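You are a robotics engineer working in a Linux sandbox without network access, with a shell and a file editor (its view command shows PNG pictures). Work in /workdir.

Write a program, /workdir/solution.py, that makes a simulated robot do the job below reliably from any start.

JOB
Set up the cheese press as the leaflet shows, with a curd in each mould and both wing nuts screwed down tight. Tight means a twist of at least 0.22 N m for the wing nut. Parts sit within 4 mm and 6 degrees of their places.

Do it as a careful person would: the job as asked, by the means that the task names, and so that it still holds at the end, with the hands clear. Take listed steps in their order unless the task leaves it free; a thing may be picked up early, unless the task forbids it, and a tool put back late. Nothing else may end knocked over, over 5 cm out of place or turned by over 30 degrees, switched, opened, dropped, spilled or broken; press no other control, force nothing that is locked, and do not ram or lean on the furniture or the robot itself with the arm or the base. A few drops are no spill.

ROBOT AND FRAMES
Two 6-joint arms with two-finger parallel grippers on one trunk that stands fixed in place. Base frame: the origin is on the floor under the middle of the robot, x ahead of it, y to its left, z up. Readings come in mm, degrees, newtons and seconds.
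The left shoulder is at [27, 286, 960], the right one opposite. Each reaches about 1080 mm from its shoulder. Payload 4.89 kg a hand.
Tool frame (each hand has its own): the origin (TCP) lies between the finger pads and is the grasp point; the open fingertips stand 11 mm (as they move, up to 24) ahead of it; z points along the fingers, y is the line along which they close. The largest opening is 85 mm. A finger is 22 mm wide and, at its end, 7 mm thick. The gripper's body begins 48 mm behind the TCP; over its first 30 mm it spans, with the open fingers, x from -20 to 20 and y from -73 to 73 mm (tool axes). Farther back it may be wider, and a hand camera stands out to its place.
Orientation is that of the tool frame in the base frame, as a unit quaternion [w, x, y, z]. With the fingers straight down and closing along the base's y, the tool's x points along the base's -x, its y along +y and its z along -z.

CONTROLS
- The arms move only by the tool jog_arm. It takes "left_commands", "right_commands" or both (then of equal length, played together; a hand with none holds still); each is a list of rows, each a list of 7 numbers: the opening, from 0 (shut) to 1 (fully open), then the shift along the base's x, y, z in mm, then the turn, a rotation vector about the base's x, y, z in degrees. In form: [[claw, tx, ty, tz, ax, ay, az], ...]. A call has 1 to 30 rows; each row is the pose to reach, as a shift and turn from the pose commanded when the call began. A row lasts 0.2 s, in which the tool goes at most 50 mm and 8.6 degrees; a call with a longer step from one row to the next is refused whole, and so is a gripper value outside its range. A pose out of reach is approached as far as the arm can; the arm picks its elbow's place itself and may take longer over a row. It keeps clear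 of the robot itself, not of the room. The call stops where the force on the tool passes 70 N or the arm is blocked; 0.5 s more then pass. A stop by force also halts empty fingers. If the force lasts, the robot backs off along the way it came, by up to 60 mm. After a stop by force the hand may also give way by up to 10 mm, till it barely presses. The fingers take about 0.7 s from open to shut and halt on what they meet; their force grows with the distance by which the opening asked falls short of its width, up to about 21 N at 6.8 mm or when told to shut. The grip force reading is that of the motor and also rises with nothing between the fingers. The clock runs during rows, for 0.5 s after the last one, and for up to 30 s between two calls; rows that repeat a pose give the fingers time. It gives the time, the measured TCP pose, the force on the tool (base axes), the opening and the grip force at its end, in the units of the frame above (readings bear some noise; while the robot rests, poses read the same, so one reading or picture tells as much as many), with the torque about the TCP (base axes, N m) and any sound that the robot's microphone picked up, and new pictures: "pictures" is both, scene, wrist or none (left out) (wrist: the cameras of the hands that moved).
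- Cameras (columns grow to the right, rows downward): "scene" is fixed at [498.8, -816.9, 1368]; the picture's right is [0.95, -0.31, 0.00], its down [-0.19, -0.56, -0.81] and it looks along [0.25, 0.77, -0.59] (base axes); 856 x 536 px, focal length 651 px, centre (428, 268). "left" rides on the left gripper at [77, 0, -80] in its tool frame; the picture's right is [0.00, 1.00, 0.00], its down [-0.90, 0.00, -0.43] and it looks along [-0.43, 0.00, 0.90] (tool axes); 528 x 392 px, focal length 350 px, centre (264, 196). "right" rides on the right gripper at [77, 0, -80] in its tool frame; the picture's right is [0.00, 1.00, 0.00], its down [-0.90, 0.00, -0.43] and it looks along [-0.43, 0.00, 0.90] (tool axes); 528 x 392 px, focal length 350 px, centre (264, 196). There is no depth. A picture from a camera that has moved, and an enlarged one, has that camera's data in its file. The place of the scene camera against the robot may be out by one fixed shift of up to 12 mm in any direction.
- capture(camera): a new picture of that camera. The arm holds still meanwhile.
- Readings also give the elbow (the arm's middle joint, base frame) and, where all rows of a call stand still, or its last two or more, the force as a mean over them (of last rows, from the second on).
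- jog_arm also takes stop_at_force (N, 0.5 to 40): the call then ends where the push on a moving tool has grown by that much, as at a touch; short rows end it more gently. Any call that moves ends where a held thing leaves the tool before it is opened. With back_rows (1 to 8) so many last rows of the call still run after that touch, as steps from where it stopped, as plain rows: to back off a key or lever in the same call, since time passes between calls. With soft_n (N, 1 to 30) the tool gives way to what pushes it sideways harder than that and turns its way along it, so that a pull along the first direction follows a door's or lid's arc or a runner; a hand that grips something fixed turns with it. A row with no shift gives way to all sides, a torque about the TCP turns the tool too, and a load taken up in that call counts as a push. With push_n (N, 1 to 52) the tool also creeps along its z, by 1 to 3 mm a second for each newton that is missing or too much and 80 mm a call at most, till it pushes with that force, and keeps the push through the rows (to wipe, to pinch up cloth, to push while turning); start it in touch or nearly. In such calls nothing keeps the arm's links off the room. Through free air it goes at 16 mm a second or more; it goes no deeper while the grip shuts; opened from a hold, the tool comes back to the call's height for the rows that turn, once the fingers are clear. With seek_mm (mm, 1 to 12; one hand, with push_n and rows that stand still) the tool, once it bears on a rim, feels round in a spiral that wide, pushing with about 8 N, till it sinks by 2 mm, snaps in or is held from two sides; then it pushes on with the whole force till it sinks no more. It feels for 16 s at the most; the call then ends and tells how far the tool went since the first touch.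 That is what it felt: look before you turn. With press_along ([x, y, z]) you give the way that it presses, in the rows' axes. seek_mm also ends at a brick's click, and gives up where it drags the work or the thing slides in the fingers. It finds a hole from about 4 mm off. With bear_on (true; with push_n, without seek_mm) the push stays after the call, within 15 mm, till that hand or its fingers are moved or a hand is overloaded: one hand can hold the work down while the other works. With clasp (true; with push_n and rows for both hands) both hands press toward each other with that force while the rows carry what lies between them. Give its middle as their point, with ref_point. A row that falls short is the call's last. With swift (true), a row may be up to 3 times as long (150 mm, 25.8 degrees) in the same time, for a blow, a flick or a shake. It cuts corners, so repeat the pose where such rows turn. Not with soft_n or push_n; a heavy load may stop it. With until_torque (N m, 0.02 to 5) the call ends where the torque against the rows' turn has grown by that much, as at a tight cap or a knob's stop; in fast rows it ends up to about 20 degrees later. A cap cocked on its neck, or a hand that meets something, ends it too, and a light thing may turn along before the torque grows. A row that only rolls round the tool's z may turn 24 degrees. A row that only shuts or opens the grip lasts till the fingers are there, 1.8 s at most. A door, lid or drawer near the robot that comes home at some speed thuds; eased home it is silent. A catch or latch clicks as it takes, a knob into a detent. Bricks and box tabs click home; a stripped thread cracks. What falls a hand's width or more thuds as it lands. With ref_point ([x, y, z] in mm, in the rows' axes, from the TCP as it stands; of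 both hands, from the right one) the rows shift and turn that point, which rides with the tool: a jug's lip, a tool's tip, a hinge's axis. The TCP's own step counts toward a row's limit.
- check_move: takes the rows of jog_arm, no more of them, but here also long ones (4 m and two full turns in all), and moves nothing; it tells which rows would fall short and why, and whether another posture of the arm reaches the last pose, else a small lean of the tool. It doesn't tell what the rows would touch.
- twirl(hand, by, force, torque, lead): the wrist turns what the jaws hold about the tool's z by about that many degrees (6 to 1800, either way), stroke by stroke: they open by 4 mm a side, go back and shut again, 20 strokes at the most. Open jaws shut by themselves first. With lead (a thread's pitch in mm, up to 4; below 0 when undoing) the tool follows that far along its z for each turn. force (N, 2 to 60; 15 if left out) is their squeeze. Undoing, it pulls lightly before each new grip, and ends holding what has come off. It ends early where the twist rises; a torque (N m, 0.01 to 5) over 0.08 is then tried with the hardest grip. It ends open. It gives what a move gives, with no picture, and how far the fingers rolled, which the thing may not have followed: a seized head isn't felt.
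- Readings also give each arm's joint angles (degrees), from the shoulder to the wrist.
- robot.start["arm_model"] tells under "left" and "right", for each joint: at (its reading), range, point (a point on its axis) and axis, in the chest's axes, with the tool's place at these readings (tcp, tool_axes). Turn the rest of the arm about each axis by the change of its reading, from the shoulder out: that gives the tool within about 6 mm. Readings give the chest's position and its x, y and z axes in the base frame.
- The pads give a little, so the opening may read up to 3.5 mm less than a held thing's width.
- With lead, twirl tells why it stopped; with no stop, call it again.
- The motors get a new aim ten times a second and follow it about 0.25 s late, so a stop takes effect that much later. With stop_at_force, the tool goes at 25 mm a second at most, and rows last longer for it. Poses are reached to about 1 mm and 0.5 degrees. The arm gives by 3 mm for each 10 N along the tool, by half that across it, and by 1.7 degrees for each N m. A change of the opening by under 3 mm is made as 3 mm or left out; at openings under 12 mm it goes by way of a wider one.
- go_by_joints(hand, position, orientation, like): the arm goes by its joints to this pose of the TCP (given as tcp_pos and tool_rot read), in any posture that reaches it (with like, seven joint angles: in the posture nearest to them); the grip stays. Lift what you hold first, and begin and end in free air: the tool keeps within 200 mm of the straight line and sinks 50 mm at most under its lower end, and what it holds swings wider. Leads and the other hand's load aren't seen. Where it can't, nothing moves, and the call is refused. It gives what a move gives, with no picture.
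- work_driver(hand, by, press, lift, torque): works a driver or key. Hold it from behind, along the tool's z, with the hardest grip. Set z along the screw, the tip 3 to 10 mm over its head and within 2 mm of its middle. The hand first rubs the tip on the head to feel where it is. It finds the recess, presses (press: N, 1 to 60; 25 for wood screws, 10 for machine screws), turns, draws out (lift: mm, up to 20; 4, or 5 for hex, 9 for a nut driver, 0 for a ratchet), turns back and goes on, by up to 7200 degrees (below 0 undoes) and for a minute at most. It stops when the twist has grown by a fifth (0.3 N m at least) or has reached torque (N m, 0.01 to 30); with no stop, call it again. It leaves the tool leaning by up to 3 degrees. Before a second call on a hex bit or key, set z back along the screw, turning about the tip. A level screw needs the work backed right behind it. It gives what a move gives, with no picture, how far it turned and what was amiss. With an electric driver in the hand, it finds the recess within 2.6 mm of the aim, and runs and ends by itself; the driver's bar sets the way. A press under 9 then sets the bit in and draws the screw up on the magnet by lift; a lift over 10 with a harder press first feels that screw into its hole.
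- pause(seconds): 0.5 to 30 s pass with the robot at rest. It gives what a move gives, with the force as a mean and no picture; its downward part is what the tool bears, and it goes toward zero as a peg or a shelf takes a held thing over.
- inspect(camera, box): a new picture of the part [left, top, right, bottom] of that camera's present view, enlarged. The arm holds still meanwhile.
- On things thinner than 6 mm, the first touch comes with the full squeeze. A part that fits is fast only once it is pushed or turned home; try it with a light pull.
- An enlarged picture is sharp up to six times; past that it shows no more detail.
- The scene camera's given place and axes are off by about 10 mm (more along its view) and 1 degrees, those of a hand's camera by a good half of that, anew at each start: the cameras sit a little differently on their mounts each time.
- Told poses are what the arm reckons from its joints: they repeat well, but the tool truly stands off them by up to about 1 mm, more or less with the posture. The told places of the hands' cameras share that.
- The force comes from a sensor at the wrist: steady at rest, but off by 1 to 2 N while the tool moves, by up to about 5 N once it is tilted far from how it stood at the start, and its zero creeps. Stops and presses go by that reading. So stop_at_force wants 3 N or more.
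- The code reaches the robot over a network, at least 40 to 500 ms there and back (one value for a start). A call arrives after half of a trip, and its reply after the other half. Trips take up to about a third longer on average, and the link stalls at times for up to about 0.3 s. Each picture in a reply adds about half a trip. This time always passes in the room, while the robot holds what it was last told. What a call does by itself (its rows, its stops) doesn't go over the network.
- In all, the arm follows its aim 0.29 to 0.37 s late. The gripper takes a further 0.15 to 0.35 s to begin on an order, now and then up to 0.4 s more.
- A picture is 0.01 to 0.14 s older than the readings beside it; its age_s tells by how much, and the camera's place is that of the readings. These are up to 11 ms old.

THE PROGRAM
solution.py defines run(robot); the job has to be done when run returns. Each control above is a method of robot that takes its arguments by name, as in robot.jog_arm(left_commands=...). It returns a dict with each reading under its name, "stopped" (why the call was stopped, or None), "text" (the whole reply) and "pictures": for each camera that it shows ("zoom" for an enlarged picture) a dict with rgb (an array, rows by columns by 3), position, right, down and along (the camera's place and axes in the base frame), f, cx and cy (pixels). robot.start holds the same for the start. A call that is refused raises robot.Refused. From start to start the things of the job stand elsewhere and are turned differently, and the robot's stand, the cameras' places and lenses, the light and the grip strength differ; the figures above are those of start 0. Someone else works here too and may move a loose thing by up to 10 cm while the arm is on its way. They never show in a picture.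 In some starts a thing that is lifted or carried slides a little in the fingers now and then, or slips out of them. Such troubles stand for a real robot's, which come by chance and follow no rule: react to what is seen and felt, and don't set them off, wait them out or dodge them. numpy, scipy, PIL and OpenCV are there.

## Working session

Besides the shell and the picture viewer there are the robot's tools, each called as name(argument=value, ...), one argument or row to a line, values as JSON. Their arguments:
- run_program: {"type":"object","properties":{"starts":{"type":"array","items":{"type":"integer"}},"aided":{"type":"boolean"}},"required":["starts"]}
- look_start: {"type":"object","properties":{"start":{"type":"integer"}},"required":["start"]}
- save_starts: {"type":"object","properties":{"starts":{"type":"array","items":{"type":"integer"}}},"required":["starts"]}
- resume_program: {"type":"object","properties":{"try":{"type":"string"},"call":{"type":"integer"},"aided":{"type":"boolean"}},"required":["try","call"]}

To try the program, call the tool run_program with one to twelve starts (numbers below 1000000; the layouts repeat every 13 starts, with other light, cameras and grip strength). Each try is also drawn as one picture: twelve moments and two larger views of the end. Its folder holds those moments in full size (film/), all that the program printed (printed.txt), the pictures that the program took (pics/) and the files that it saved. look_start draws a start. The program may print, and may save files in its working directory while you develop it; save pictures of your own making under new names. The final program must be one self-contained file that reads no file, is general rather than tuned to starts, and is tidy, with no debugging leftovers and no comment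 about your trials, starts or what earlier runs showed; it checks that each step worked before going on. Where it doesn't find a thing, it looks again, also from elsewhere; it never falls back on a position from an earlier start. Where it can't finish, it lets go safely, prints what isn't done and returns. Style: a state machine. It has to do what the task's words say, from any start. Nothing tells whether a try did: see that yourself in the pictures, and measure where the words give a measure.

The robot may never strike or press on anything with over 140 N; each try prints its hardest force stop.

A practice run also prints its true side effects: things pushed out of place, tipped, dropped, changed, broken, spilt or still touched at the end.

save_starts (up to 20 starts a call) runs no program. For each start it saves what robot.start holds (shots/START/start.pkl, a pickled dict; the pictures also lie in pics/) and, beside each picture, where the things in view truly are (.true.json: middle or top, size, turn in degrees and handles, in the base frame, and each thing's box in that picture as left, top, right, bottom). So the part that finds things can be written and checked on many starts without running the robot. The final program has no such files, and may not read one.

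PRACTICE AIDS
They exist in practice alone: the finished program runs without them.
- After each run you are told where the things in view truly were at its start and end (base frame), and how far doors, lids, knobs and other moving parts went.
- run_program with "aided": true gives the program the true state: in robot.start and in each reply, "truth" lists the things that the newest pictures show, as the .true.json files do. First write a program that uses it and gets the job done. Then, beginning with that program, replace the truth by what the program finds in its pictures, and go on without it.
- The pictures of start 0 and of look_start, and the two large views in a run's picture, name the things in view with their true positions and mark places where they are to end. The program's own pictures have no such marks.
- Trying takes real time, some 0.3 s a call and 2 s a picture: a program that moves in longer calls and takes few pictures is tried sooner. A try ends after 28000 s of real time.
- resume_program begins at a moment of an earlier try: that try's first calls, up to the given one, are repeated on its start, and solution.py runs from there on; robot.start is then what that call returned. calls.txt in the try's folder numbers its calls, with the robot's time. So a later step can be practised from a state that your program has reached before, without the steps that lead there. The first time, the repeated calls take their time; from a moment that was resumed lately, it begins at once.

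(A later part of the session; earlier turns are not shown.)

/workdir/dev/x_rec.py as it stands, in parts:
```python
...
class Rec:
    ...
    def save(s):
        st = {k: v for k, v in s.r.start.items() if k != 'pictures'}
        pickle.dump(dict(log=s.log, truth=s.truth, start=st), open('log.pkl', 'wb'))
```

run_program(
  starts=[60,61,62,63,64,65,66,67,68,69],
  aided=false,
)

```text
start 60: the program ran to its end; ended at 1481 s after 649 calls; force stops 0; side effects: none; picture: runs/037_start60/film.png
truly, at the start (base frame, mm): cheese press base middle [821.0, -1.0, 839.0], turned 3.0 degrees; whey pan middle [900.0, 202.0, 750.0], turned -90.0 degrees; cheese mould middle [651.0, 40.0, 771.0], turned -136.0 degrees; fresh curd middle [785.0, 131.0, 766.0], turned 92.0 degrees; press follower middle [733.0, 341.0, 761.0], turned -124.0 degrees; press spring middle [967.0, -324.0, 740.0], turned -89.0 degrees; cheese mould middle [671.0, 129.0, 771.0], turned 53.0 degrees; fresh curd middle [655.0, 215.0, 766.0], turned -43.0 degrees; press follower middle [912.0, 318.0, 761.0], turned 151.0 degrees; press spring middle [762.0, -293.0, 757.0], turned -55.0 degrees; wooden press bar middle [812.0, -272.0, 758.0], turned -90.0 degrees; red top bar middle [892.0, -272.0, 757.0], turned -90.0 degrees; wing nut middle [684.0, -348.0, 751.0], turned -31.0 degrees; wing nut middle [670.0, -272.0, 751.0], turned -82.0 degrees; blue work board middle [794.0, -17.0, 740.0], turned -90.0 degrees
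truly, at the end (base frame, mm): cheese press base middle [746.0, -77.0, 839.0], turned 58.0 degrees; whey pan middle [745.0, -78.0, 778.0], turned -122.0 degrees; cheese mould middle [729.0, -105.0, 803.0], turned -78.0 degrees; press follower middle [729.0, -105.0, 841.0], turned -130.0 degrees; press spring middle [698.0, -153.0, 889.0], turned 97.0 degrees; cheese mould middle [762.0, -51.0, 803.0], turned 52.0 degrees; press follower middle [762.0, -51.0, 841.0], turned -62.0 degrees; wooden press bar middle [746.0, -77.0, 867.0], turned -122.0 degrees; red top bar middle [745.0, -78.0, 910.0], turned 58.0 degrees; wing nut middle [698.0, -154.0, 928.0], turned 65.0 degrees; wing nut middle [793.0, -1.0, 928.0], turned -109.0 degrees
placed 13 tight 2 troubles 1 reviews 1 losses 0 drags 0 failed 0 handlings 21 real 2368

start 61: the program ran to its end; ended at 1514 s after 664 calls; force stops 0; side effects: none; picture: runs/037_start61/film.png
truly, at the start (base frame, mm): cheese press base middle [824.0, -40.0, 839.0], turned -6.0 degrees; whey pan middle [937.0, 263.0, 750.0], turned 118.0 degrees; cheese mould middle [657.0, 251.0, 771.0], turned 97.0 degrees; fresh curd middle [757.0, 79.0, 766.0], turned -17.0 degrees; press follower middle [800.0, 142.0, 761.0], turned 0.0 degrees; press spring middle [943.0, -215.0, 757.0], turned 80.0 degrees; cheese mould middle [739.0, 269.0, 771.0], turned -141.0 degrees; fresh curd middle [595.0, 55.0, 751.0], turned -87.0 degrees; press follower middle [820.0, 270.0, 761.0], turned -78.0 degrees; press spring middle [976.0, -377.0, 740.0], turned -94.0 degrees; wooden press bar middle [815.0, -315.0, 758.0], turned -90.0 degrees; red top bar middle [895.0, -315.0, 757.0], turned -90.0 degrees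; wing nut middle [752.0, -352.0, 751.0], turned 92.0 degrees; wing nut middle [762.0, -294.0, 751.0], turned 106.0 degrees; blue work board middle [795.0, -60.0, 740.0], turned -90.0 degrees
truly, at the end (base frame, mm): cheese press base middle [732.0, -99.0, 839.0], turned 72.0 degrees; whey pan middle [731.0, -100.0, 778.0], turned 72.0 degrees; cheese mould middle [721.0, -129.0, 803.0], turned 5.0 degrees; press follower middle [721.0, -129.0, 841.0], turned 103.0 degrees; press spring middle [758.0, -15.0, 888.0], turned 121.0 degrees; cheese mould middle [740.0, -70.0, 803.0], turned 111.0 degrees; press follower middle [739.0, -70.0, 841.0], turned -166.0 degrees; press spring middle [703.0, -183.0, 889.0], turned -78.0 degrees; wooden press bar middle [731.0, -99.0, 867.0], turned 72.0 degrees; red top bar middle [731.0, -98.0, 909.0], turned -108.0 degrees; wing nut middle [704.0, -184.0, 928.0], turned 176.0 degrees; wing nut middle [759.0, -13.0, 927.0], turned 103.0 degrees
placed 13 tight 2 troubles 0 reviews 0 losses 0 drags 0 failed 0 handlings 23 real 2456

start 62: the program ran to its end; ended at 1233 s after 583 calls; force stops 0; side effects: none; picture: runs/037_start62/film.png
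truly, at the start (base frame, mm): cheese press base middle [827.0, 36.0, 839.0], turned 19.0 degrees; whey pan middle [908.0, 425.0, 748.0], turned 92.0 degrees; cheese mould middle [737.0, 380.0, 771.0], turned -94.0 degrees; fresh curd middle [799.0, 203.0, 766.0], turned 124.0 degrees; press follower middle [705.0, 308.0, 761.0], turned 86.0 degrees; press spring middle [818.0, -268.0, 757.0], turned 151.0 degrees; cheese mould middle [717.0, 209.0, 771.0], turned -109.0 degrees; fresh curd middle [801.0, 276.0, 766.0], turned -145.0 degrees; press follower middle [986.0, 423.0, 756.0], turned 98.0 degrees; press spring middle [908.0, -290.0, 757.0], turned 180.0 degrees; wooden press bar middle [865.0, -215.0, 758.0], turned -90.0 degrees; red top bar middle [945.0, -215.0, 757.0], turned -90.0 degrees; wing nut middle [726.0, -209.0, 751.0], turned 121.0 degrees; wing nut middle [740.0, -296.0, 751.0], turned 56.0 degrees; blue work board middle [845.0, 40.0, 740.0], turned -90.0 degrees
truly, at the end (base frame, mm): cheese press base middle [744.0, -18.0, 839.0], turned -90.0 degrees; whey pan middle [744.0, -19.0, 778.0], turned 90.0 degrees; cheese mould middle [744.0, 12.0, 803.0], turned -154.0 degrees; press follower middle [744.0, -49.0, 841.0], turned 146.0 degrees; press spring middle [743.0, 70.0, 889.0], turned -44.0 degrees; cheese mould middle [744.0, -50.0, 803.0], turned -139.0 degrees; press follower middle [744.0, 12.0, 841.0], turned 98.0 degrees; press spring middle [745.0, -107.0, 889.0], turned -135.0 degrees; wooden press bar middle [744.0, -18.0, 867.0], turned 89.0 degrees; red top bar middle [744.0, -19.0, 910.0], turned 90.0 degrees; wing nut middle [744.0, 72.0, 928.0], turned 23.0 degrees; wing nut middle [744.0, -108.0, 928.0],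 turned 97.0 degrees
placed 13 tight 2 troubles 0 reviews 0 losses 1 drags 0 failed 0 handlings 18 real 2034

start 63: the program ran to its end; ended at 1598 s after 729 calls; force stops 0; side effects: none; picture: runs/037_start63/film.png
truly, at the start (base frame, mm): cheese press base middle [792.0, -68.0, 839.0], turned -90.0 degrees; whey pan middle [915.0, 84.0, 750.0], turned 75.0 degrees; cheese mould middle [648.0, 150.0, 771.0], turned -173.0 degrees; fresh curd middle [692.0, 37.0, 766.0], turned 94.0 degrees; press follower middle [688.0, 263.0, 761.0], turned -163.0 degrees; press spring middle [768.0, -259.0, 757.0], turned -37.0 degrees; cheese mould middle [766.0, 248.0, 771.0], turned 130.0 degrees; fresh curd middle [677.0, -37.0, 766.0], turned -142.0 degrees; press follower middle [858.0, 344.0, 749.0], turned 89.0 degrees; press spring middle [714.0, -399.0, 757.0], turned -90.0 degrees; wooden press bar middle [813.0, -323.0, 758.0], turned -90.0 degrees; red top bar middle [893.0, -322.0, 757.0], turned -90.0 degrees; wing nut middle [958.0, -293.0, 739.0], turned 162.0 degrees; wing nut middle [711.0, -347.0, 751.0], turned -64.0 degrees; blue work board middle [792.0, -68.0, 740.0], turned -90.0 degrees
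truly, at the end (base frame, mm): cheese press base middle [792.0, -68.0, 839.0], turned -90.0 degrees; whey pan middle [791.0, -68.0, 778.0], turned 91.0 degrees; cheese mould middle [792.0, -99.0, 803.0], turned 158.0 degrees; press follower middle [792.0, -99.0, 841.0], turned -132.0 degrees; press spring middle [793.0, -156.0, 889.0], turned -159.0 degrees; cheese mould middle [791.0, -35.0, 803.0], turned 40.0 degrees; press follower middle [791.0, -35.0, 841.0], turned 47.0 degrees; wooden press bar middle [792.0, -67.0, 867.0], turned -90.0 degrees; red top bar middle [792.0, -68.0, 910.0], turned 90.0 degrees; wing nut middle [791.0, 22.0, 928.0], turned 44.0 degrees; wing nut middle [792.0, -158.0, 928.0], turned -89.0 degrees
placed 13 tight 2 troubles 2 reviews 3 losses 6 drags 1 failed 0 handlings 19 real 2555

start 64: the program ran to its end; ended at 1503 s after 642 calls; force stops 0; side effects: none; picture: runs/037_start64/film.png
truly, at the start (base frame, mm): cheese press base middle [812.0, -106.0, 839.0], turned 178.0 degrees; whey pan middle [920.0, 83.0, 750.0], turned 92.0 degrees; cheese mould middle [633.0, 198.0, 755.0], turned 94.0 degrees; fresh curd middle [834.0, 47.0, 766.0], turned 27.0 degrees; press follower middle [699.0, 39.0, 761.0], turned -162.0 degrees; press spring middle [817.0, -285.0, 757.0], turned 96.0 degrees; cheese mould middle [821.0, 215.0, 771.0], turned -51.0 degrees; fresh curd middle [811.0, 339.0, 751.0], turned 2.0 degrees; press follower middle [950.0, 263.0, 761.0], turned 81.0 degrees; press spring middle [747.0, -328.0, 757.0], turned -120.0 degrees; wooden press bar middle [875.0, -333.0, 758.0], turned -88.0 degrees; red top bar middle [955.0, -331.0, 757.0], turned -88.0 degrees; wing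 nut middle [807.0, -329.0, 751.0], turned -177.0 degrees; wing nut middle [800.0, -371.0, 751.0], turned 38.0 degrees
truly, at the end (base frame, mm): cheese press base middle [751.0, -128.0, 839.0], turned -90.0 degrees; whey pan middle [751.0, -129.0, 778.0], turned 90.0 degrees; cheese mould middle [751.0, -98.0, 803.0], turned -178.0 degrees; press follower middle [751.0, -159.0, 841.0], turned 64.0 degrees; cheese mould middle [751.0, -160.0, 803.0], turned 10.0 degrees; press follower middle [751.0, -98.0, 841.0], turned -21.0 degrees; press spring middle [751.0, -218.0, 889.0], turned 61.0 degrees; wooden press bar middle [751.0, -128.0, 867.0], turned -90.0 degrees; red top bar middle [751.0, -128.0, 910.0], turned 90.0 degrees; wing nut middle [750.0, -38.0, 928.0], turned 165.0 degrees; wing nut middle [751.0, -218.0, 928.0], turned -160.0 degrees
placed 13 tight 2 troubles 0 reviews 0 losses 1 drags 0 failed 0 handlings 22 real 2321

start 65: the program ran to its end; ended at 1353 s after 655 calls; force stops 0; side effects: none; picture: runs/037_start65/film.png
truly, at the start (base frame, mm): cheese press base middle [823.0, -83.0, 839.0], turned -164.0 degrees; whey pan middle [896.0, 125.0, 750.0], turned -88.0 degrees; cheese mould middle [696.0, 168.0, 771.0], turned 144.0 degrees; fresh curd middle [703.0, 61.0, 766.0], turned 173.0 degrees; press follower middle [780.0, 248.0, 761.0], turned 16.0 degrees; press spring middle [702.0, -288.0, 757.0], turned 72.0 degrees; cheese mould middle [806.0, 131.0, 771.0], turned 131.0 degrees; fresh curd middle [710.0, 252.0, 766.0], turned 100.0 degrees; press follower middle [906.0, 273.0, 761.0], turned 161.0 degrees; press spring middle [950.0, -280.0, 757.0], turned 129.0 degrees; wooden press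 bar middle [826.0, -352.0, 758.0], turned -88.0 degrees; red top bar middle [906.0, -349.0, 757.0], turned -88.0 degrees; wing nut middle [690.0, -407.0, 751.0], turned 97.0 degrees; wing nut middle [753.0, -380.0, 751.0], turned -142.0 degrees
truly, at the end (base frame, mm): cheese press base middle [760.0, -110.0, 839.0], turned -119.0 degrees; whey pan middle [760.0, -110.0, 778.0], turned -119.0 degrees; cheese mould middle [775.0, -82.0, 803.0], turned -48.0 degrees; press follower middle [745.0, -136.0, 841.0], turned -88.0 degrees; cheese mould middle [745.0, -137.0, 803.0], turned -2.0 degrees; press follower middle [776.0, -82.0, 841.0], turned 151.0 degrees; press spring middle [718.0, -188.0, 889.0], turned -123.0 degrees; wooden press bar middle [761.0, -111.0, 867.0], turned -119.0 degrees; red top bar middle [761.0, -110.0, 910.0], turned -119.0 degrees; wing nut middle [716.0, -189.0, 927.0], turned 145.0 degrees; wing nut middle [803.0, -31.0, 928.0], turned -168.0 degrees
placed 13 tight 2 troubles 2 reviews 2 losses 0 drags 0 failed 0 handlings 20 real 2111

start 66: the program ran to its end; ended at 1525 s after 658 calls; force stops 0; side effects: none; picture: runs/037_start66/film.png
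truly, at the start (base frame, mm): cheese press base middle [867.0, -133.0, 839.0], turned -16.0 degrees; whey pan middle [1022.0, 151.0, 750.0], turned -59.0 degrees; cheese mould middle [886.0, 104.0, 771.0], turned -88.0 degrees; fresh curd middle [821.0, 5.0, 766.0], turned 28.0 degrees; press follower middle [756.0, 178.0, 761.0], turned 179.0 degrees; press spring middle [868.0, -441.0, 757.0], turned 79.0 degrees; cheese mould middle [793.0, 279.0, 766.0], turned 109.0 degrees; fresh curd middle [870.0, 225.0, 766.0], turned -71.0 degrees; press follower middle [962.0, 279.0, 755.0], turned 89.0 degrees; press spring middle [774.0, -291.0, 757.0], turned -128.0 degrees; wooden press bar middle [915.0, -365.0, 758.0], turned -90.0 degrees; red top bar middle [995.0, -365.0, 757.0], turned -90.0 degrees; wing nut middle [782.0, -416.0, 751.0], turned -118.0 degrees; wing nut middle [815.0, -329.0, 751.0], turned -85.0 degrees
truly, at the end (base frame, mm): cheese press base middle [785.0, -78.0, 839.0], turned 90.0 degrees; whey pan middle [785.0, -77.0, 778.0], turned -90.0 degrees; cheese mould middle [785.0, -108.0, 803.0], turned -69.0 degrees; press follower middle [785.0, -109.0, 841.0], turned -105.0 degrees; press spring middle [784.0, -167.0, 889.0], turned -178.0 degrees; cheese mould middle [785.0, -45.0, 803.0], turned -116.0 degrees; press follower middle [785.0, -46.0, 841.0], turned 89.0 degrees; press spring middle [785.0, 11.0, 889.0], turned 65.0 degrees; wooden press bar middle [785.0, -78.0, 867.0], turned -90.0 degrees; red top bar middle [785.0, -77.0, 910.0], turned -90.0 degrees; wing nut middle [785.0, -168.0, 928.0], turned 136.0 degrees; wing nut middle [784.0, 12.0, 928.0], turned -100.0 degrees
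placed 13 tight 2 troubles 1 reviews 1 losses 0 drags 0 failed 0 handlings 20 real 2320

start 67: the program ran to its end; ended at 1328 s after 627 calls; force stops 0; side effects: none; picture: runs/037_start67/film.png
truly, at the start (base frame, mm): cheese press base middle [777.0, 43.0, 839.0], turned -148.0 degrees; whey pan middle [951.0, 321.0, 749.0], turned 166.0 degrees; cheese mould middle [809.0, 221.0, 771.0], turned -89.0 degrees; fresh curd middle [690.0, 204.0, 766.0], turned 165.0 degrees; press follower middle [716.0, 374.0, 761.0], turned 101.0 degrees; press spring middle [672.0, -115.0, 757.0], turned -102.0 degrees; cheese mould middle [731.0, 297.0, 771.0], turned -68.0 degrees; fresh curd middle [652.0, 353.0, 766.0], turned -81.0 degrees; press follower middle [851.0, 429.0, 756.0], turned 52.0 degrees; press spring middle [710.0, -205.0, 757.0], turned -68.0 degrees; wooden press bar middle [820.0, -209.0, 758.0], turned -89.0 degrees; red top bar middle [900.0, -208.0, 757.0], turned -89.0 degrees; wing nut middle [756.0, -213.0, 751.0], turned -99.0 degrees; wing nut middle [676.0, -280.0, 751.0], turned -166.0 degrees
truly, at the end (base frame, mm): cheese press base middle [759.0, 36.0, 839.0], turned 122.0 degrees; whey pan middle [759.0, 36.0, 778.0], turned -58.0 degrees; cheese mould middle [775.0, 9.0, 803.0], turned -102.0 degrees; press follower middle [774.0, 10.0, 841.0], turned 89.0 degrees; press spring middle [712.0, 110.0, 888.0], turned 18.0 degrees; cheese mould middle [741.0, 63.0, 803.0], turned 129.0 degrees; press follower middle [742.0, 62.0, 841.0], turned 73.0 degrees; press spring middle [806.0, -40.0, 889.0], turned -6.0 degrees; wooden press bar middle [760.0, 36.0, 867.0], turned 122.0 degrees; red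 top bar middle [758.0, 36.0, 910.0], turned -58.0 degrees; wing nut middle [807.0, -40.0, 928.0], turned 139.0 degrees; wing nut middle [711.0, 112.0, 927.0], turned -62.0 degrees
placed 13 tight 2 troubles 0 reviews 0 losses 1 drags 0 failed 0 handlings 21 real 2276

start 68: the program ran to its end; ended at 1507 s after 674 calls; force stops 0; side effects: none; picture: runs/037_start68/film.png
truly, at the start (base frame, mm): cheese press base middle [836.0, 60.0, 839.0], turned -173.0 degrees; whey pan middle [950.0, 260.0, 750.0], turned -90.0 degrees; cheese mould middle [738.0, 397.0, 771.0], turned 116.0 degrees; fresh curd middle [770.0, 205.0, 766.0], turned -90.0 degrees; press follower middle [810.0, 425.0, 756.0], turned -90.0 degrees; press spring middle [757.0, -273.0, 757.0], turned 21.0 degrees; cheese mould middle [635.0, 304.0, 755.0], turned -89.0 degrees; fresh curd middle [845.0, 219.0, 766.0], turned -10.0 degrees; press follower middle [1007.0, 408.0, 757.0], turned -163.0 degrees; press spring middle [993.0, -145.0, 757.0], turned 90.0 degrees; wooden press bar middle [865.0, -215.0, 758.0], turned -90.0 degrees; red top bar middle [945.0, -215.0, 757.0], turned -90.0 degrees; wing nut middle [718.0, -109.0, 751.0], turned -159.0 degrees; wing nut middle [726.0, -174.0, 751.0], turned -125.0 degrees
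truly, at the end (base frame, mm): cheese press base middle [808.0, 10.0, 839.0], turned 121.0 degrees; whey pan middle [808.0, 10.0, 778.0], turned -59.0 degrees; cheese mould middle [824.0, -18.0, 803.0], turned -78.0 degrees; press follower middle [824.0, -17.0, 841.0], turned -179.0 degrees; press spring middle [762.0, 86.0, 888.0], turned -22.0 degrees; cheese mould middle [792.0, 36.0, 803.0], turned -178.0 degrees; press follower middle [791.0, 35.0, 841.0], turned -47.0 degrees; press spring middle [854.0, -67.0, 889.0], turned 61.0 degrees; wooden press bar middle [809.0, 10.0, 867.0], turned -59.0 degrees; red top bar middle [807.0, 10.0, 910.0], turned 121.0 degrees; wing nut middle [762.0, 87.0, 927.0], turned 25.0 degrees; wing nut middle [854.0, -67.0, 928.0], turned 70.0 degrees
placed 13 tight 2 troubles 2 reviews 1 losses 2 drags 0 failed 0 handlings 23 real 2443

start 69: the program ran to its end; ended at 1436 s after 644 calls; force stops 0; side effects: none; picture: runs/037_start69/film.png
truly, at the start (base frame, mm): cheese press base middle [847.0, 2.0, 839.0], turned 180.0 degrees; whey pan middle [990.0, 345.0, 750.0], turned -37.0 degrees; cheese mould middle [703.0, 119.0, 771.0], turned 18.0 degrees; fresh curd middle [770.0, 155.0, 766.0], turned -90.0 degrees; press follower middle [682.0, 215.0, 756.0], turned -66.0 degrees; press spring middle [806.0, -247.0, 757.0], turned 154.0 degrees; cheese mould middle [730.0, 336.0, 771.0], turned 38.0 degrees; fresh curd middle [852.0, 261.0, 766.0], turned -5.0 degrees; press follower middle [879.0, 352.0, 761.0], turned 149.0 degrees; press spring middle [1021.0, -193.0, 740.0], turned 90.0 degrees; wooden press bar middle [865.0, -265.0, 758.0], turned -90.0 degrees; red top bar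 middle [945.0, -265.0, 757.0], turned -90.0 degrees; wing nut middle [777.0, -191.0, 751.0], turned 57.0 degrees; wing nut middle [727.0, -276.0, 751.0], turned -67.0 degrees
truly, at the end (base frame, mm): cheese press base middle [761.0, -41.0, 839.0], turned 93.0 degrees; whey pan middle [761.0, -41.0, 778.0], turned -87.0 degrees; cheese mould middle [762.0, -73.0, 803.0], turned 161.0 degrees; press follower middle [759.0, -10.0, 841.0], turned -136.0 degrees; press spring middle [757.0, 47.0, 889.0], turned 124.0 degrees; cheese mould middle [759.0, -9.0, 803.0], turned -136.0 degrees; press follower middle [762.0, -73.0, 841.0], turned -147.0 degrees; wooden press bar middle [761.0, -42.0, 867.0], turned -88.0 degrees; red top bar middle [761.0, -42.0, 910.0], turned 92.0 degrees; wing nut middle [756.0, 49.0, 927.0], turned -54.0 degrees; wing nut middle [766.0, -131.0, 928.0], turned -95.0 degrees
placed 13 tight 2 troubles 1 reviews 1 losses 0 drags 0 failed 0 handlings 21 real 2281
```

```bash
cd /workdir/runs; for d in 037_*; do echo "== $d"; grep -E '\*\*|stop:' $d/log.txt | grep -v 'torque against' | cut -c1-190; grep ' roll ' $d/log.txt | tail -3 | cut -c1-100; done
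```

```text
== 037_start60
[130 307s]    stop: stopped in row 1 (left hand): the held thing left the tool; the commanded pose is now the  [-0.1, 0.5, 0.1] w 41.1 
[130 307s] ** Trouble: the left hand did not arrive (stopped in row 1 (left hand): the held thing left the tool; the commanded pose is now the measured one)
[356 828s] ** The red bar stuck 4.1 mm over its seat.
[363 841s] ** The red bar stuck 4.2 mm over its seat.
[629 1437s]    stop: stopped in row 14 (right hand): the torque grew by the amount asked; the commanded pose is [1.5, -0.9, 0.2] w 19.6 
[635 1449s]    stop: stopped in row 12 (right hand): the torque grew by the amount asked; the commanded pose is [1.9, -0.6, -0.2] w 20.0 
[643 1465s]    stop: stopped in row 11 (right hand): the torque grew by the amount asked; the commanded pose is [2.2, -0.4, -1.0] w 23.3 
[649 1481s] ** The press is set up and both wing nuts are tight.
[629 1437s]    roll 205 did 192.6 z 946.1 T -0.07 0.06 0.11 [ 1.5 -0.9  0.2] w 19.6
[635 1449s]    roll 120 did 40.6 z 945.1 T 0.00 0.03 0.09 [ 1.9 -0.6 -0.2] w 20.0
[643 1465s]    roll 120 did 37.8 z 945.6 T -0.03 0.05 0.10 [ 2.2 -0.4 -1. ] w 23.3
== 037_start61
[437 1028s] ** The wing nut stuck 10.7 mm over its seat.
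[634 1440s]    stop: stopped in row 11 (right hand): the torque grew by the amount asked; the commanded pose is [0.4, -0.2, 0.6] w 22.0 
[642 1463s]    stop: stopped in row 25 (right hand): the torque grew by the amount asked; the commanded pose is [-2.0, -0.7, 0.3] w 20.9 
[650 1484s]    stop: stopped in row 15 (right hand): the torque grew by the amount asked; the commanded pose is [1.5, -1.1, 0.3] w 18.7 
[658 1500s]    stop: stopped in row 9 (right hand): the torque grew by the amount asked; the commanded pose is  [3.5, -0.9, 0.5] w 22.3 
[664 1514s] ** The press is set up and both wing nuts are tight.
[642 1463s]    roll 120 did 92.7 z 943.9 T 0.03 0.09 0.13 [-2.  -0.7  0.3] w 20.9
[650 1484s]    roll 120 did 51.4 z 944.5 T 0.14 -0.03 0.34 [ 1.5 -1.1  0.3] w 18.7
[658 1500s]    roll 120 did 27.5 z 943.5 T 0.07 0.13 0.34 [ 3.5 -0.9  0.5] w 22.3
== 037_start62
[308 661s] ** The wing nut is not where it was.
[555 1171s]    stop: stopped in row 11 (right hand): the torque grew by the amount asked; the commanded pose is [0.0, -1.1, 0.2] w 22.4 
[561 1183s]    stop: stopped in row 15 (right hand): the torque grew by the amount asked; the commanded pose is [2.8, 0.1, -0.6] w 19.8 
[569 1203s]    stop: stopped in row 26 (right hand): the torque grew by the amount asked; the commanded pose is [1.3, 0.7, 0.6] w 19.8 
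[577 1218s]    stop: stopped in row 9 (right hand): the torque grew by the amount asked; the commanded pose is  [-0.1, -3.3, -0.1] w 23.0 
[583 1233s] ** The press is set up and both wing nuts are tight.
[561 1183s]    roll 120 did 54.6 z 945.7 T -0.01 0.01 0.14 [ 2.8  0.1 -0.6] w 19.8
[569 1203s]    roll 120 did 97.3 z 944.5 T 0.13 0.07 0.13 [1.3 0.7 0.6] w 19.8
[577 1218s]    roll 120 did 26.5 z 945.3 T 0.05 0.08 0.26 [-0.1 -3.3 -0.1] w 23.0
== 037_start63
[215 479s]    stop: stopped in row 13 (right hand): the held thing left the tool; the commanded pose is now th [-0.1, -0.2, -0.1] w 0.0 ['heard: thud']
[215 479s] ** Trouble: the right hand did not arrive (stopped in row 13 (right hand): the held thing left the tool; the commanded pose is now the measured one)
[279 623s]    stop: stopped in row 13 (right hand): the held thing left the tool; the commanded pose is now th [0.0, -0.4, 0.0] w 0.0 
[279 623s] ** Trouble: the right hand did not arrive (stopped in row 13 (right hand): the held thing left the tool; the commanded pose is now the measured one)
[317 707s] ** The spring is not where it was.
[328 729s] ** The spring is not where it was.
[339 750s] ** The spring is not where it was.
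[350 772s] ** The spring is not where it was.
[386 850s] ** The spring is not where it was.
[397 871s] ** The spring is not where it was.
[701 1535s]    stop: stopped in row 11 (right hand): the torque grew by the amount asked; the commanded pose is [-0.5, -1.6, -0.8] w 21.4 
[707 1547s]    stop: stopped in row 15 (right hand): the torque grew by the amount asked; the commanded pose is [0.9, -2.5, -0.8] w 21.1 
[715 1569s]    stop: stopped in row 26 (right hand): the torque grew by the amount asked; the commanded pose is [-0.9, -1.4, -0.2] w 26.1 
[723 1584s]    stop: stopped in row 9 (right hand): the torque grew by the amount asked; the commanded pose is  [0.5, -4.2, -0.7] w 24.1 
[729 1598s] ** The press is set up and both wing nuts are tight.
[707 1547s]    roll 120 did 56.9 z 944.8 T 0.22 -0.15 0.23 [ 0.9 -2.5 -0.8] w 21.1
[715 1569s]    roll 120 did 97.6 z 944.3 T 0.21 -0.15 0.02 [-0.9 -1.4 -0.2] w 26.1
[723 1584s]    roll 120 did 27.3 z 944.5 T 0.22 0.01 0.53 [ 0.5 -4.2 -0.7] w 24.1
== 037_start64
[344 810s] ** The wing nut is not where it was.
[620 1450s]    stop: stopped in row 18 (right hand): the torque grew by the amount asked; the commanded pose is [-0.2, -0.8, -0.9] w 24.5 
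[628 1473s]    stop: stopped in row 30 (right hand): the torque grew by the amount asked; the commanded pose is [0.3, -0.1, -0.5] w 25.9 
[636 1489s]    stop: stopped in row 9 (right hand): the torque grew by the amount asked; the commanded pose is  [-1.3, -1.0, -0.6] w 23.5 
[642 1503s] ** The press is set up and both wing nuts are tight.
[620 1450s]    roll 120 did 68.4 z 946.1 T 0.10 0.01 -0.02 [-0.2 -0.8 -0.9] w 24.5
[628 1473s]    roll 120 did 118.2 z 945.6 T 0.00 0.06 -0.01 [ 0.3 -0.1 -0.5] w 25.9
[636 1489s]    roll 120 did 25.8 z 946.2 T 0.08 0.08 0.42 [-1.3 -1.  -0.6] w 23.5
== 037_start65
[189 389s]    stop: stopped in row 10 (left hand): the held thing left the tool; the commanded pose is now the [-0.6, -0.2, -0.3] w 0.0 
[189 389s] ** Trouble: the left hand did not arrive (stopped in row 10 (left hand): the held thing left the tool; the commanded pose is now the measured one)
[408 860s]    stop: stopped in row 16 (right hand): the held thing left the tool; the commanded pose is now th [0.5, -0.2, -0.3] w 16.4 
[408 860s] ** Trouble: the right hand did not arrive (stopped in row 16 (right hand): the held thing left the tool; the commanded pose is now the measured one)
[473 998s] ** The wing nut stuck 10.7 mm over its seat.
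[479 1004s] ** The wing nut stuck 11.8 mm over its seat.
[635 1304s]    stop: stopped in row 13 (right hand): the torque grew by the amount asked; the commanded pose is [0.2, 0.0, -0.2] w 21.6 
[641 1320s]    stop: stopped in row 30 (right hand): the torque grew by the amount asked; the commanded pose is [0.0, -0.1, -0.8] w 26.0 
[649 1337s]    stop: stopped in row 9 (right hand): the torque grew by the amount asked; the commanded pose is  [2.9, -0.9, -0.6] w 23.2 
[655 1353s] ** The press is set up and both wing nuts are tight.
[635 1304s]    roll 205 did 175.9 z 945.5 T -0.02 0.03 -0.01 [ 0.2  0.  -0.2] w 21.6
[641 1320s]    roll 120 did 114.2 z 945.0 T -0.01 0.01 -0.02 [ 0.  -0.1 -0.8] w 26.0
[649 1337s]    roll 120 did 27.2 z 944.3 T -0.03 -0.03 0.39 [ 2.9 -0.9 -0.6] w 23.2
== 037_start66
[263 625s]    stop: stopped in row 18 (right hand): the held thing left the tool; the commanded pose is now th [-0.4, -0.2, -0.2] w 0.0 ['heard: thud']
[263 625s] ** Trouble: the right hand did not arrive (stopped in row 18 (right hand): the held thing left the tool; the commanded pose is now the measured one)
[430 1022s] ** The wing nut stuck 10.1 mm over its seat.
[436 1030s] ** The wing nut stuck 9.3 mm over its seat.
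[442 1038s] ** The wing nut stuck 11.1 mm over its seat.
[630 1455s]    stop: stopped in row 14 (right hand): the torque grew by the amount asked; the commanded pose is [-0.1, -0.2, -0.5] w 18.2 
[644 1489s]    stop: stopped in row 9 (right hand): the torque grew by the amount asked; the commanded pose is  [-2.7, -2.4, -0.3] w 22.8 
[652 1506s]    stop: stopped in row 11 (right hand): the torque grew by the amount asked; the commanded pose is [-0.8, -0.7, -0.2] w 21.4 
[658 1525s] ** The press is set up and both wing nuts are tight.
[636 1471s]    roll 120 did 119.6 z 945.1 T 0.08 -0.05 0.28 [ 0.8  3.  -0.2] w 20.5
[644 1489s]    roll 120 did 26.8 z 946.0 T -0.01 0.03 0.40 [-2.7 -2.4 -0.3] w 22.8
[652 1506s]    roll 120 did 37.6 z 944.5 T 0.00 0.03 0.15 [-0.8 -0.7 -0.2] w 21.4
== 037_start67
[285 598s] ** The red bar does not sit right.
[345 740s] ** The wing nut is not where it was.
[613 1298s]    stop: stopped in row 13 (right hand): the torque grew by the amount asked; the commanded pose is [0.8, -1.1, -1.4] w 20.7 
[621 1314s]    stop: stopped in row 12 (right hand): the torque grew by the amount asked; the commanded pose is [1.1, -0.1, -0.9] w 20.4 
[627 1328s] ** The press is set up and both wing nuts are tight.
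[607 1287s]    roll 120 did 119.9 z 944.8 T 0.03 -0.02 0.24 [-1.2  2.8  0.5] w 20.4
[613 1298s]    roll 120 did 46.2 z 943.8 T -0.01 -0.10 0.21 [ 0.8 -1.1 -1.4] w 20.7
[621 1314s]    roll 120 did 41.3 z 944.9 T 0.05 -0.05 0.16 [ 1.1 -0.1 -0.9] w 20.4
== 037_start68
[143 310s]    stop: stopped in row 1 (left hand): the held thing left the tool; the commanded pose is now the  [-0.4, 0.3, 0.0] w 41.2 
[143 310s] ** Trouble: the left hand did not arrive (stopped in row 1 (left hand): the held thing left the tool; the commanded pose is now the measured one)
[144 311s]    stop: stopped in row 3 (left hand): the held thing left the tool; the commanded pose is now the  [0.7, 0.2, -0.3] w 40.0 
[144 311s] ** Trouble: the left hand did not arrive (stopped in row 3 (left hand): the held thing left the tool; the commanded pose is now the measured one)
[184 406s] ** The curd is not where it was.
[395 892s] ** The wing nut is not where it was.
[654 1459s]    stop: stopped in row 12 (right hand): the torque grew by the amount asked; the commanded pose is [-2.7, -0.9, -0.1] w 18.3 
[660 1476s]    stop: stopped in row 30 (right hand): the torque grew by the amount asked; the commanded pose is [-0.1, 0.7, 0.5] w 20.3 
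[668 1492s]    stop: stopped in row 9 (right hand): the torque grew by the amount asked; the commanded pose is  [-1.7, -4.4, 0.0] w 21.5 
[674 1507s] ** The press is set up and both wing nuts are tight.
[654 1459s]    roll 203 did 164.6 z 944.9 T 0.01 -0.06 0.04 [-2.7 -0.9 -0.1] w 18.3
[660 1476s]    roll 120 did 115.8 z 945.0 T 0.05 -0.09 0.12 [-0.1  0.7  0.5] w 20.3
[668 1492s]    roll 120 did 26.9 z 945.3 T 0.03 -0.14 0.44 [-1.7 -4.4  0. ] w 21.5
== 037_start69
[369 843s]    stop: stopped in row 5 (right hand): the held thing left the tool; the commanded pose is now the [-0.6, -0.2, 0.5] w 14.0 
[369 843s] ** Trouble: the right hand did not arrive (stopped in row 5 (right hand): the held thing left the tool; the commanded pose is now the measured one)
[624 1388s]    stop: stopped in row 12 (right hand): the torque grew by the amount asked; the commanded pose is [-1.3, 0.0, 0.5] w 21.6 
[630 1403s]    stop: stopped in row 29 (right hand): the torque grew by the amount asked; the commanded pose is [-2.4, -0.5, 0.1] w 26.0 
[638 1418s]    stop: stopped in row 9 (right hand): the torque grew by the amount asked; the commanded pose is  [-1.4, 0.1, 0.7] w 22.4 
[644 1436s] ** The press is set up and both wing nuts are tight.
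[624 1388s]    roll 205 did 153.6 z 945.0 T 0.00 -0.18 -0.02 [-1.3  0.   0.5] w 21.6
[630 1403s]    roll 120 did 105.2 z 943.9 T 0.03 -0.16 0.43 [-2.4 -0.5  0.1] w 26.0
[638 1418s]    roll 120 did 26.3 z 944.9 T -0.05 -0.22 0.39 [-1.4  0.1  0.7] w 22.4
```

```bash
cd /workdir; ls runs/037_start60/film | tr '\n' ' '; python3 - <<'E'
from PIL import Image
ims=[]
for s in range(60,70):
    im=Image.open(f'/workdir/runs/037_start{s}/film.png'); w,h=im.size
    ims.append(im.crop((0,600,640,1000)))
W=Image.new('RGB',(1600,1500))
for k,im in enumerate(ims): W.paste(im.resize((533,333)),((k%3)*533,(k//3)*333))
W.crop((0,0,1600,1332)).save('/tmp/end37.png')
E
```

```text
00_0s.png 01_38s.png 02_105s.png 03_157s.png 04_231s.png 05_333s.png 06_520s.png 07_718s.png 08_941s.png 09_1099s.png 10_1289s.png 11_1481s.png 
```

View /tmp/end37.png

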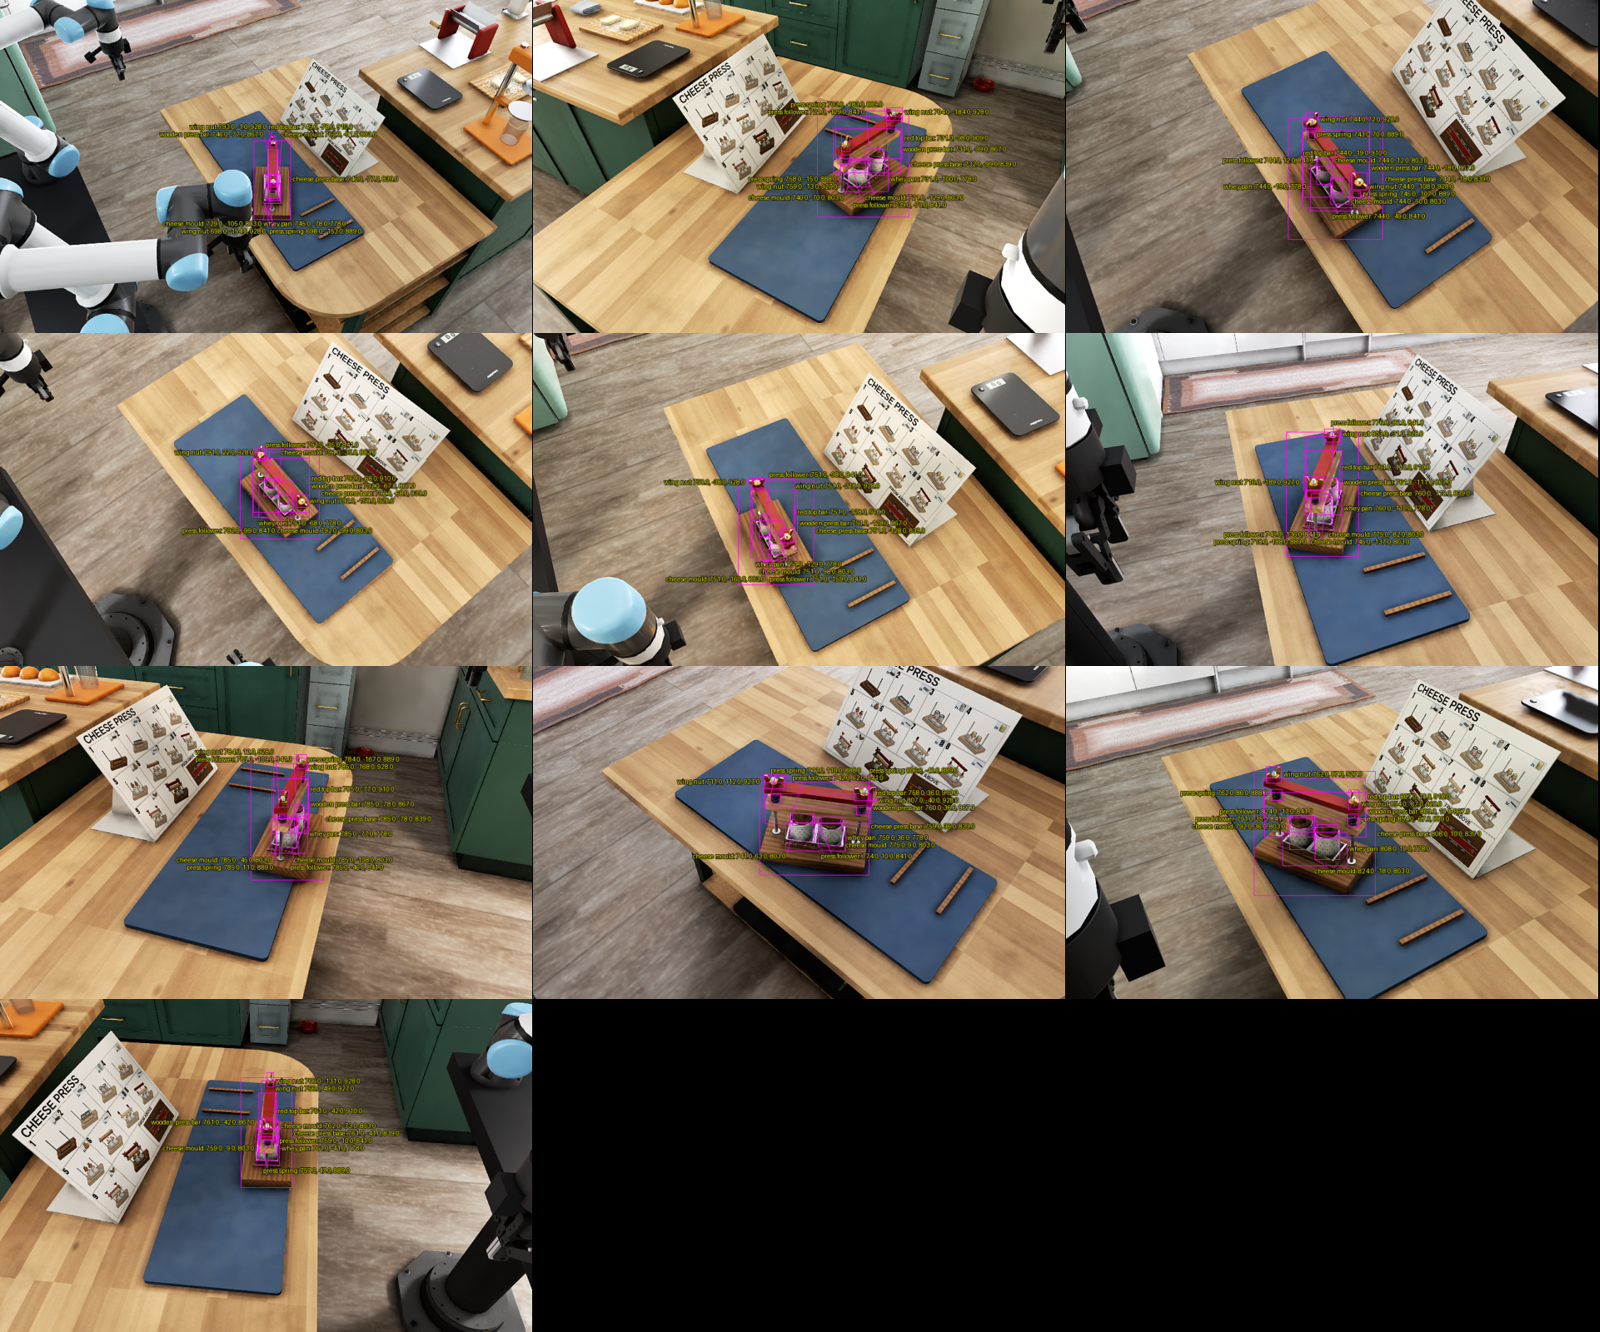

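```bash
cd /workdir/runs; for s in 60 64 65 69 63; do echo "== $s"; grep -E ' roll |CHOOSE_NUT|REACH|torque grew' 037_start$s/log.txt | tail -22 | grep -v CHOOSE| cut -c1-110; done; cat 037_start60/printed.txt | tail -20 | cut -c1-300
```

```text
== 60
[556 1282s] REACH_NUT wing nut [ 697.4 -153.3  935.4]
[563 1301s]    roll 205 did 204.9 z 951.9 T 0.05 0.04 0.01 [ 1.6  0.6 -0.3] w 21.8
[569 1314s]    roll 205 did 204.8 z 950.9 T 0.04 0.02 0.01 [ 2.6 -0.1 -0.9] w 21.8
[575 1326s]    roll 205 did 204.9 z 950.4 T 0.03 0.03 0.02 [ 2.1  0.2 -0.9] w 22.6
[581 1339s]    roll 205 did 204.9 z 949.7 T 0.03 0.00 0.01 [ 2.4 -0.2  0.9] w 22.6
[587 1351s]    roll 205 did 205.0 z 948.8 T 0.02 -0.02 0.02 [ 1.3 -0.5 -1.1] w 21.8
[593 1363s]    roll 205 did 204.7 z 948.8 T 0.04 0.04 0.01 [ 2.  -0.4  1. ] w 21.8
[599 1375s]    roll 205 did 205.2 z 948.1 T 0.03 -0.02 0.00 [ 2.1 -0.3 -0.6] w 22.6
[605 1388s]    roll 205 did 204.9 z 947.9 T 0.03 0.01 0.02 [ 2.6  0.  -0.7] w 22.6
[611 1400s]    roll 205 did 205.3 z 946.6 T 0.04 -0.01 0.03 [ 2.1 -0.3 -1. ] w 22.9
[617 1412s]    roll 205 did 204.9 z 946.1 T 0.07 0.02 0.01 [ 2.1 -0.3 -0.6] w 21.8
[623 1424s]    roll 205 did 204.8 z 945.4 T 0.14 0.12 0.03 [-0.6  0.6 -0.5] w 22.6
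[629 1437s]    stop: stopped in row 14 (right hand): the torque grew by the amount asked; the commanded pose i
[629 1437s]    roll 205 did 192.6 z 946.1 T -0.07 0.06 0.11 [ 1.5 -0.9  0.2] w 19.6
[635 1449s]    stop: stopped in row 12 (right hand): the torque grew by the amount asked; the commanded pose i
[635 1449s]    roll 120 did 40.6 z 945.1 T 0.00 0.03 0.09 [ 1.9 -0.6 -0.2] w 20.0
[637 1452s] REACH_NUT wing nut [792.   -1.2 928. ]
[643 1465s]    stop: stopped in row 11 (right hand): the torque grew by the amount asked; the commanded pose i
[643 1465s]    roll 120 did 37.8 z 945.6 T -0.03 0.05 0.10 [ 2.2 -0.4 -1. ] w 23.3
== 64
[558 1321s]    roll 203 did 203.8 z 951.9 T 0.04 0.03 0.02 [ 1.5 -1.1  0.1] w 21.6
[564 1333s]    roll 202 did 202.3 z 950.8 T 0.10 0.10 0.03 [-1.9  0.3 -1.4] w 22.3
[570 1346s]    roll 204 did 203.6 z 951.3 T 0.05 -0.06 0.02 [ 1.8 -0.6 -1.6] w 22.3
[576 1357s]    roll 205 did 204.8 z 950.1 T 0.12 0.07 0.03 [-2.   0.2 -1.5] w 22.8
[581 1368s]    roll 205 did 205.0 z 949.4 T 0.07 -0.02 0.02 [ 0.2 -0.5 -1.9] w 22.3
[587 1380s]    roll 203 did 203.8 z 949.3 T 0.09 -0.05 0.02 [ 2.  -0.6 -1.7] w 22.3
[592 1390s]    roll 205 did 204.9 z 948.3 T 0.05 -0.03 0.03 [ 2.1 -0.4 -1.6] w 22.8
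[598 1403s]    roll 203 did 203.5 z 948.5 T 0.08 0.09 0.03 [-1.9  0.8 -1.9] w 22.1
[604 1416s]    roll 203 did 203.6 z 947.3 T 0.10 -0.02 0.02 [ 1.5 -1.  -1.4] w 22.3
[609 1426s]    roll 205 did 204.7 z 946.5 T 0.07 -0.01 0.02 [ 1.9 -1.  -1.6] w 22.8
[615 1438s]    roll 203 did 203.3 z 945.9 T 0.08 -0.04 0.05 [ 1.6 -0.3  0.9] w 22.8
[620 1450s]    stop: stopped in row 18 (right hand): the torque grew by the amount asked; the commanded pose i
[620 1450s]    roll 120 did 68.4 z 946.1 T 0.10 0.01 -0.02 [-0.2 -0.8 -0.9] w 24.5
[622 1453s] REACH_NUT wing nut [754.3 -40.2 928.5]
[628 1473s]    stop: stopped in row 30 (right hand): the torque grew by the amount asked; the commanded pose i
[628 1473s]    roll 120 did 118.2 z 945.6 T 0.00 0.06 -0.01 [ 0.3 -0.1 -0.5] w 25.9
[630 1476s] REACH_NUT wing nut [ 752.3 -220.3  928.6]
[636 1489s]    stop: stopped in row 9 (right hand): the torque grew by the amount asked; the commanded pose is
[636 1489s]    roll 120 did 25.8 z 946.2 T 0.08 0.08 0.42 [-1.3 -1.  -0.6] w 23.5
== 65
[568 1171s] REACH_NUT wing nut [802.4 -30.4 935.1]
[574 1186s]    roll 198 did 198.1 z 951.9 T -0.04 0.02 0.03 [-2.1  0.1 -1.5] w 22.0
[580 1196s]    roll 204 did 203.4 z 950.7 T -0.01 -0.09 0.00 [ 1.7 -0.6 -1.3] w 22.4
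[586 1206s]    roll 204 did 204.0 z 950.4 T 0.04 0.03 0.01 [-1.5  0.6 -1.1] w 22.8
[591 1216s]    roll 205 did 204.8 z 949.9 T -0.01 0.04 0.01 [-2.1  0.6 -0.2] w 22.0
[596 1226s]    roll 205 did 204.5 z 949.0 T -0.05 -0.03 0.04 [ 1.1  0.3 -1.4] w 22.4
[602 1238s]    roll 204 did 203.8 z 949.1 T 0.00 0.01 0.02 [-2.7  0.7 -1.6] w 22.8
[608 1249s]    roll 203 did 202.5 z 947.3 T -0.03 0.13 0.00 [-1.3  1.2 -0.8] w 22.0
[614 1261s]    roll 202 did 202.2 z 947.3 T 0.00 -0.08 -0.01 [ 1.4 -0.3 -1.8] w 22.4
[619 1271s]    roll 205 did 204.9 z 946.7 T -0.01 -0.06 0.00 [1.7 0.2 0.2] w 22.8
[624 1281s]    roll 204 did 204.2 z 946.0 T 0.01 -0.02 0.03 [ 2.1 -0.2 -1.4] w 22.0
[630 1293s]    roll 203 did 203.2 z 945.7 T -0.08 0.01 0.03 [1.9 0.6 1.3] w 22.8
[635 1304s]    stop: stopped in row 13 (right hand): the torque grew by the amount asked; the commanded pose i
[635 1304s]    roll 205 did 175.9 z 945.5 T -0.02 0.03 -0.01 [ 0.2  0.  -0.2] w 21.6
[641 1320s]    stop: stopped in row 30 (right hand): the torque grew by the amount asked; the commanded pose i
[641 1320s]    roll 120 did 114.2 z 945.0 T -0.01 0.01 -0.02 [ 0.  -0.1 -0.8] w 26.0
[643 1323s] REACH_NUT wing nut [ 716.7 -189.6  927.5]
[649 1337s]    stop: stopped in row 9 (right hand): the torque grew by the amount asked; the commanded pose is
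[649 1337s]    roll 120 did 27.2 z 944.3 T -0.03 -0.03 0.39 [ 2.9 -0.9 -0.6] w 23.2
== 69
[551 1240s] REACH_NUT wing nut [ 766.  -130.8  935.2]
[558 1258s]    roll 205 did 204.9 z 951.8 T 0.01 -0.21 0.04 [-0.5 -0.2 -0.6] w 22.7
[564 1270s]    roll 205 did 205.2 z 950.6 T 0.00 -0.24 0.05 [ 0.5  1.1 -0.5] w 22.1
[570 1282s]    roll 205 did 205.0 z 950.4 T 0.00 -0.22 0.03 [ 0.5  0.8 -0.2] w 22.4
[576 1294s]    roll 205 did 205.4 z 949.4 T 0.04 -0.19 0.02 [ 0.5  1.  -0.2] w 22.4
[582 1306s]    roll 205 did 205.0 z 948.8 T 0.15 -0.14 0.03 [1.  0.7 0.2] w 22.1
[588 1318s]    roll 205 did 205.2 z 949.2 T 0.07 -0.12 0.02 [0.7 1.7 0.3] w 22.1
[594 1330s]    roll 205 did 205.1 z 947.3 T 0.15 -0.17 0.03 [ 0.2 -0.9 -0.4] w 22.4
[600 1342s]    roll 205 did 205.1 z 947.6 T 0.06 -0.20 0.02 [ 0.  -0.4 -0.7] w 22.7
[606 1352s]    roll 205 did 205.1 z 946.4 T 0.14 -0.14 0.03 [ 0.6  0.  -0.1] w 22.1
[612 1364s]    roll 205 did 205.0 z 946.4 T 0.10 -0.20 0.03 [ 0.5 -0.7 -0.7] w 22.4
[618 1376s]    roll 205 did 204.8 z 945.7 T 0.04 -0.29 0.05 [-0.9 -0.3  1.7] w 22.7
[624 1388s]    stop: stopped in row 12 (right hand): the torque grew by the amount asked; the commanded pose i
[624 1388s]    roll 205 did 153.6 z 945.0 T 0.00 -0.18 -0.02 [-1.3  0.   0.5] w 21.6
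[630 1403s]    stop: stopped in row 29 (right hand): the torque grew by the amount asked; the commanded pose i
[630 1403s]    roll 120 did 105.2 z 943.9 T 0.03 -0.16 0.43 [-2.4 -0.5  0.1] w 26.0
[632 1406s] REACH_NUT wing nut [756.2  48.3 927.8]
[638 1418s]    stop: stopped in row 9 (right hand): the torque grew by the amount asked; the commanded pose is
[638 1418s]    roll 120 did 26.3 z 944.9 T -0.05 -0.22 0.39 [-1.4  0.1  0.7] w 22.4
== 63
[647 1431s]    roll 200 did 199.6 z 950.1 T 0.15 -0.10 0.03 [-2.3  0.1  0.4] w 22.8
[653 1442s]    roll 204 did 203.8 z 949.4 T 0.19 -0.07 0.04 [-3.   0.1 -1.3] w 22.1
[659 1453s]    roll 203 did 203.1 z 949.3 T 0.18 -0.02 0.04 [-2.1 -0.3 -0.9] w 22.4
[665 1464s]    roll 204 did 203.5 z 947.9 T 0.13 -0.09 0.04 [ 0.9 -0.9 -1.5] w 22.8
[671 1475s]    roll 204 did 203.8 z 948.1 T 0.18 -0.17 0.05 [ 1.2 -1.8 -0.7] w 22.1
[677 1487s]    roll 203 did 203.5 z 947.2 T 0.13 0.00 0.05 [-2.2  0.7 -0.6] w 22.4
[683 1500s]    roll 201 did 201.7 z 946.5 T 0.18 -0.13 0.05 [-3.2  0.3 -0.8] w 22.8
[689 1511s]    roll 201 did 200.8 z 946.3 T 0.12 -0.08 0.06 [ 1.2 -0.9  0.5] w 22.4
[695 1523s]    roll 204 did 203.7 z 945.1 T 0.21 -0.14 0.06 [ 1.5 -1.6 -0.6] w 22.4
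[701 1535s]    stop: stopped in row 11 (right hand): the torque grew by the amount asked; the commanded pose i
[701 1535s]    roll 204 did 146.2 z 945.0 T 0.23 -0.07 0.02 [-0.5 -1.6 -0.8] w 21.4
[707 1547s]    stop: stopped in row 15 (right hand): the torque grew by the amount asked; the commanded pose i
[707 1547s]    roll 120 did 56.9 z 944.8 T 0.22 -0.15 0.23 [ 0.9 -2.5 -0.8] w 21.1
[709 1550s] REACH_NUT wing nut [791.2  22.  927.5]
[715 1569s]    stop: stopped in row 26 (right hand): the torque grew by the amount asked; the commanded pose i
[715 1569s]    roll 120 did 97.6 z 944.3 T 0.21 -0.15 0.02 [-0.9 -1.4 -0.2] w 26.1
[717 1572s] REACH_NUT wing nut [ 792.2 -158.3  927.5]
[723 1584s]    stop: stopped in row 9 (right hand): the torque grew by the amount asked; the commanded pose is
[723 1584s]    roll 120 did 27.3 z 944.5 T 0.22 0.01 0.53 [ 0.5 -4.2 -0.7] w 24.1
placed 13 tight 2 troubles 1 reviews 1 losses 0 drags 0 failed 0 handlings 21 real 2368
```

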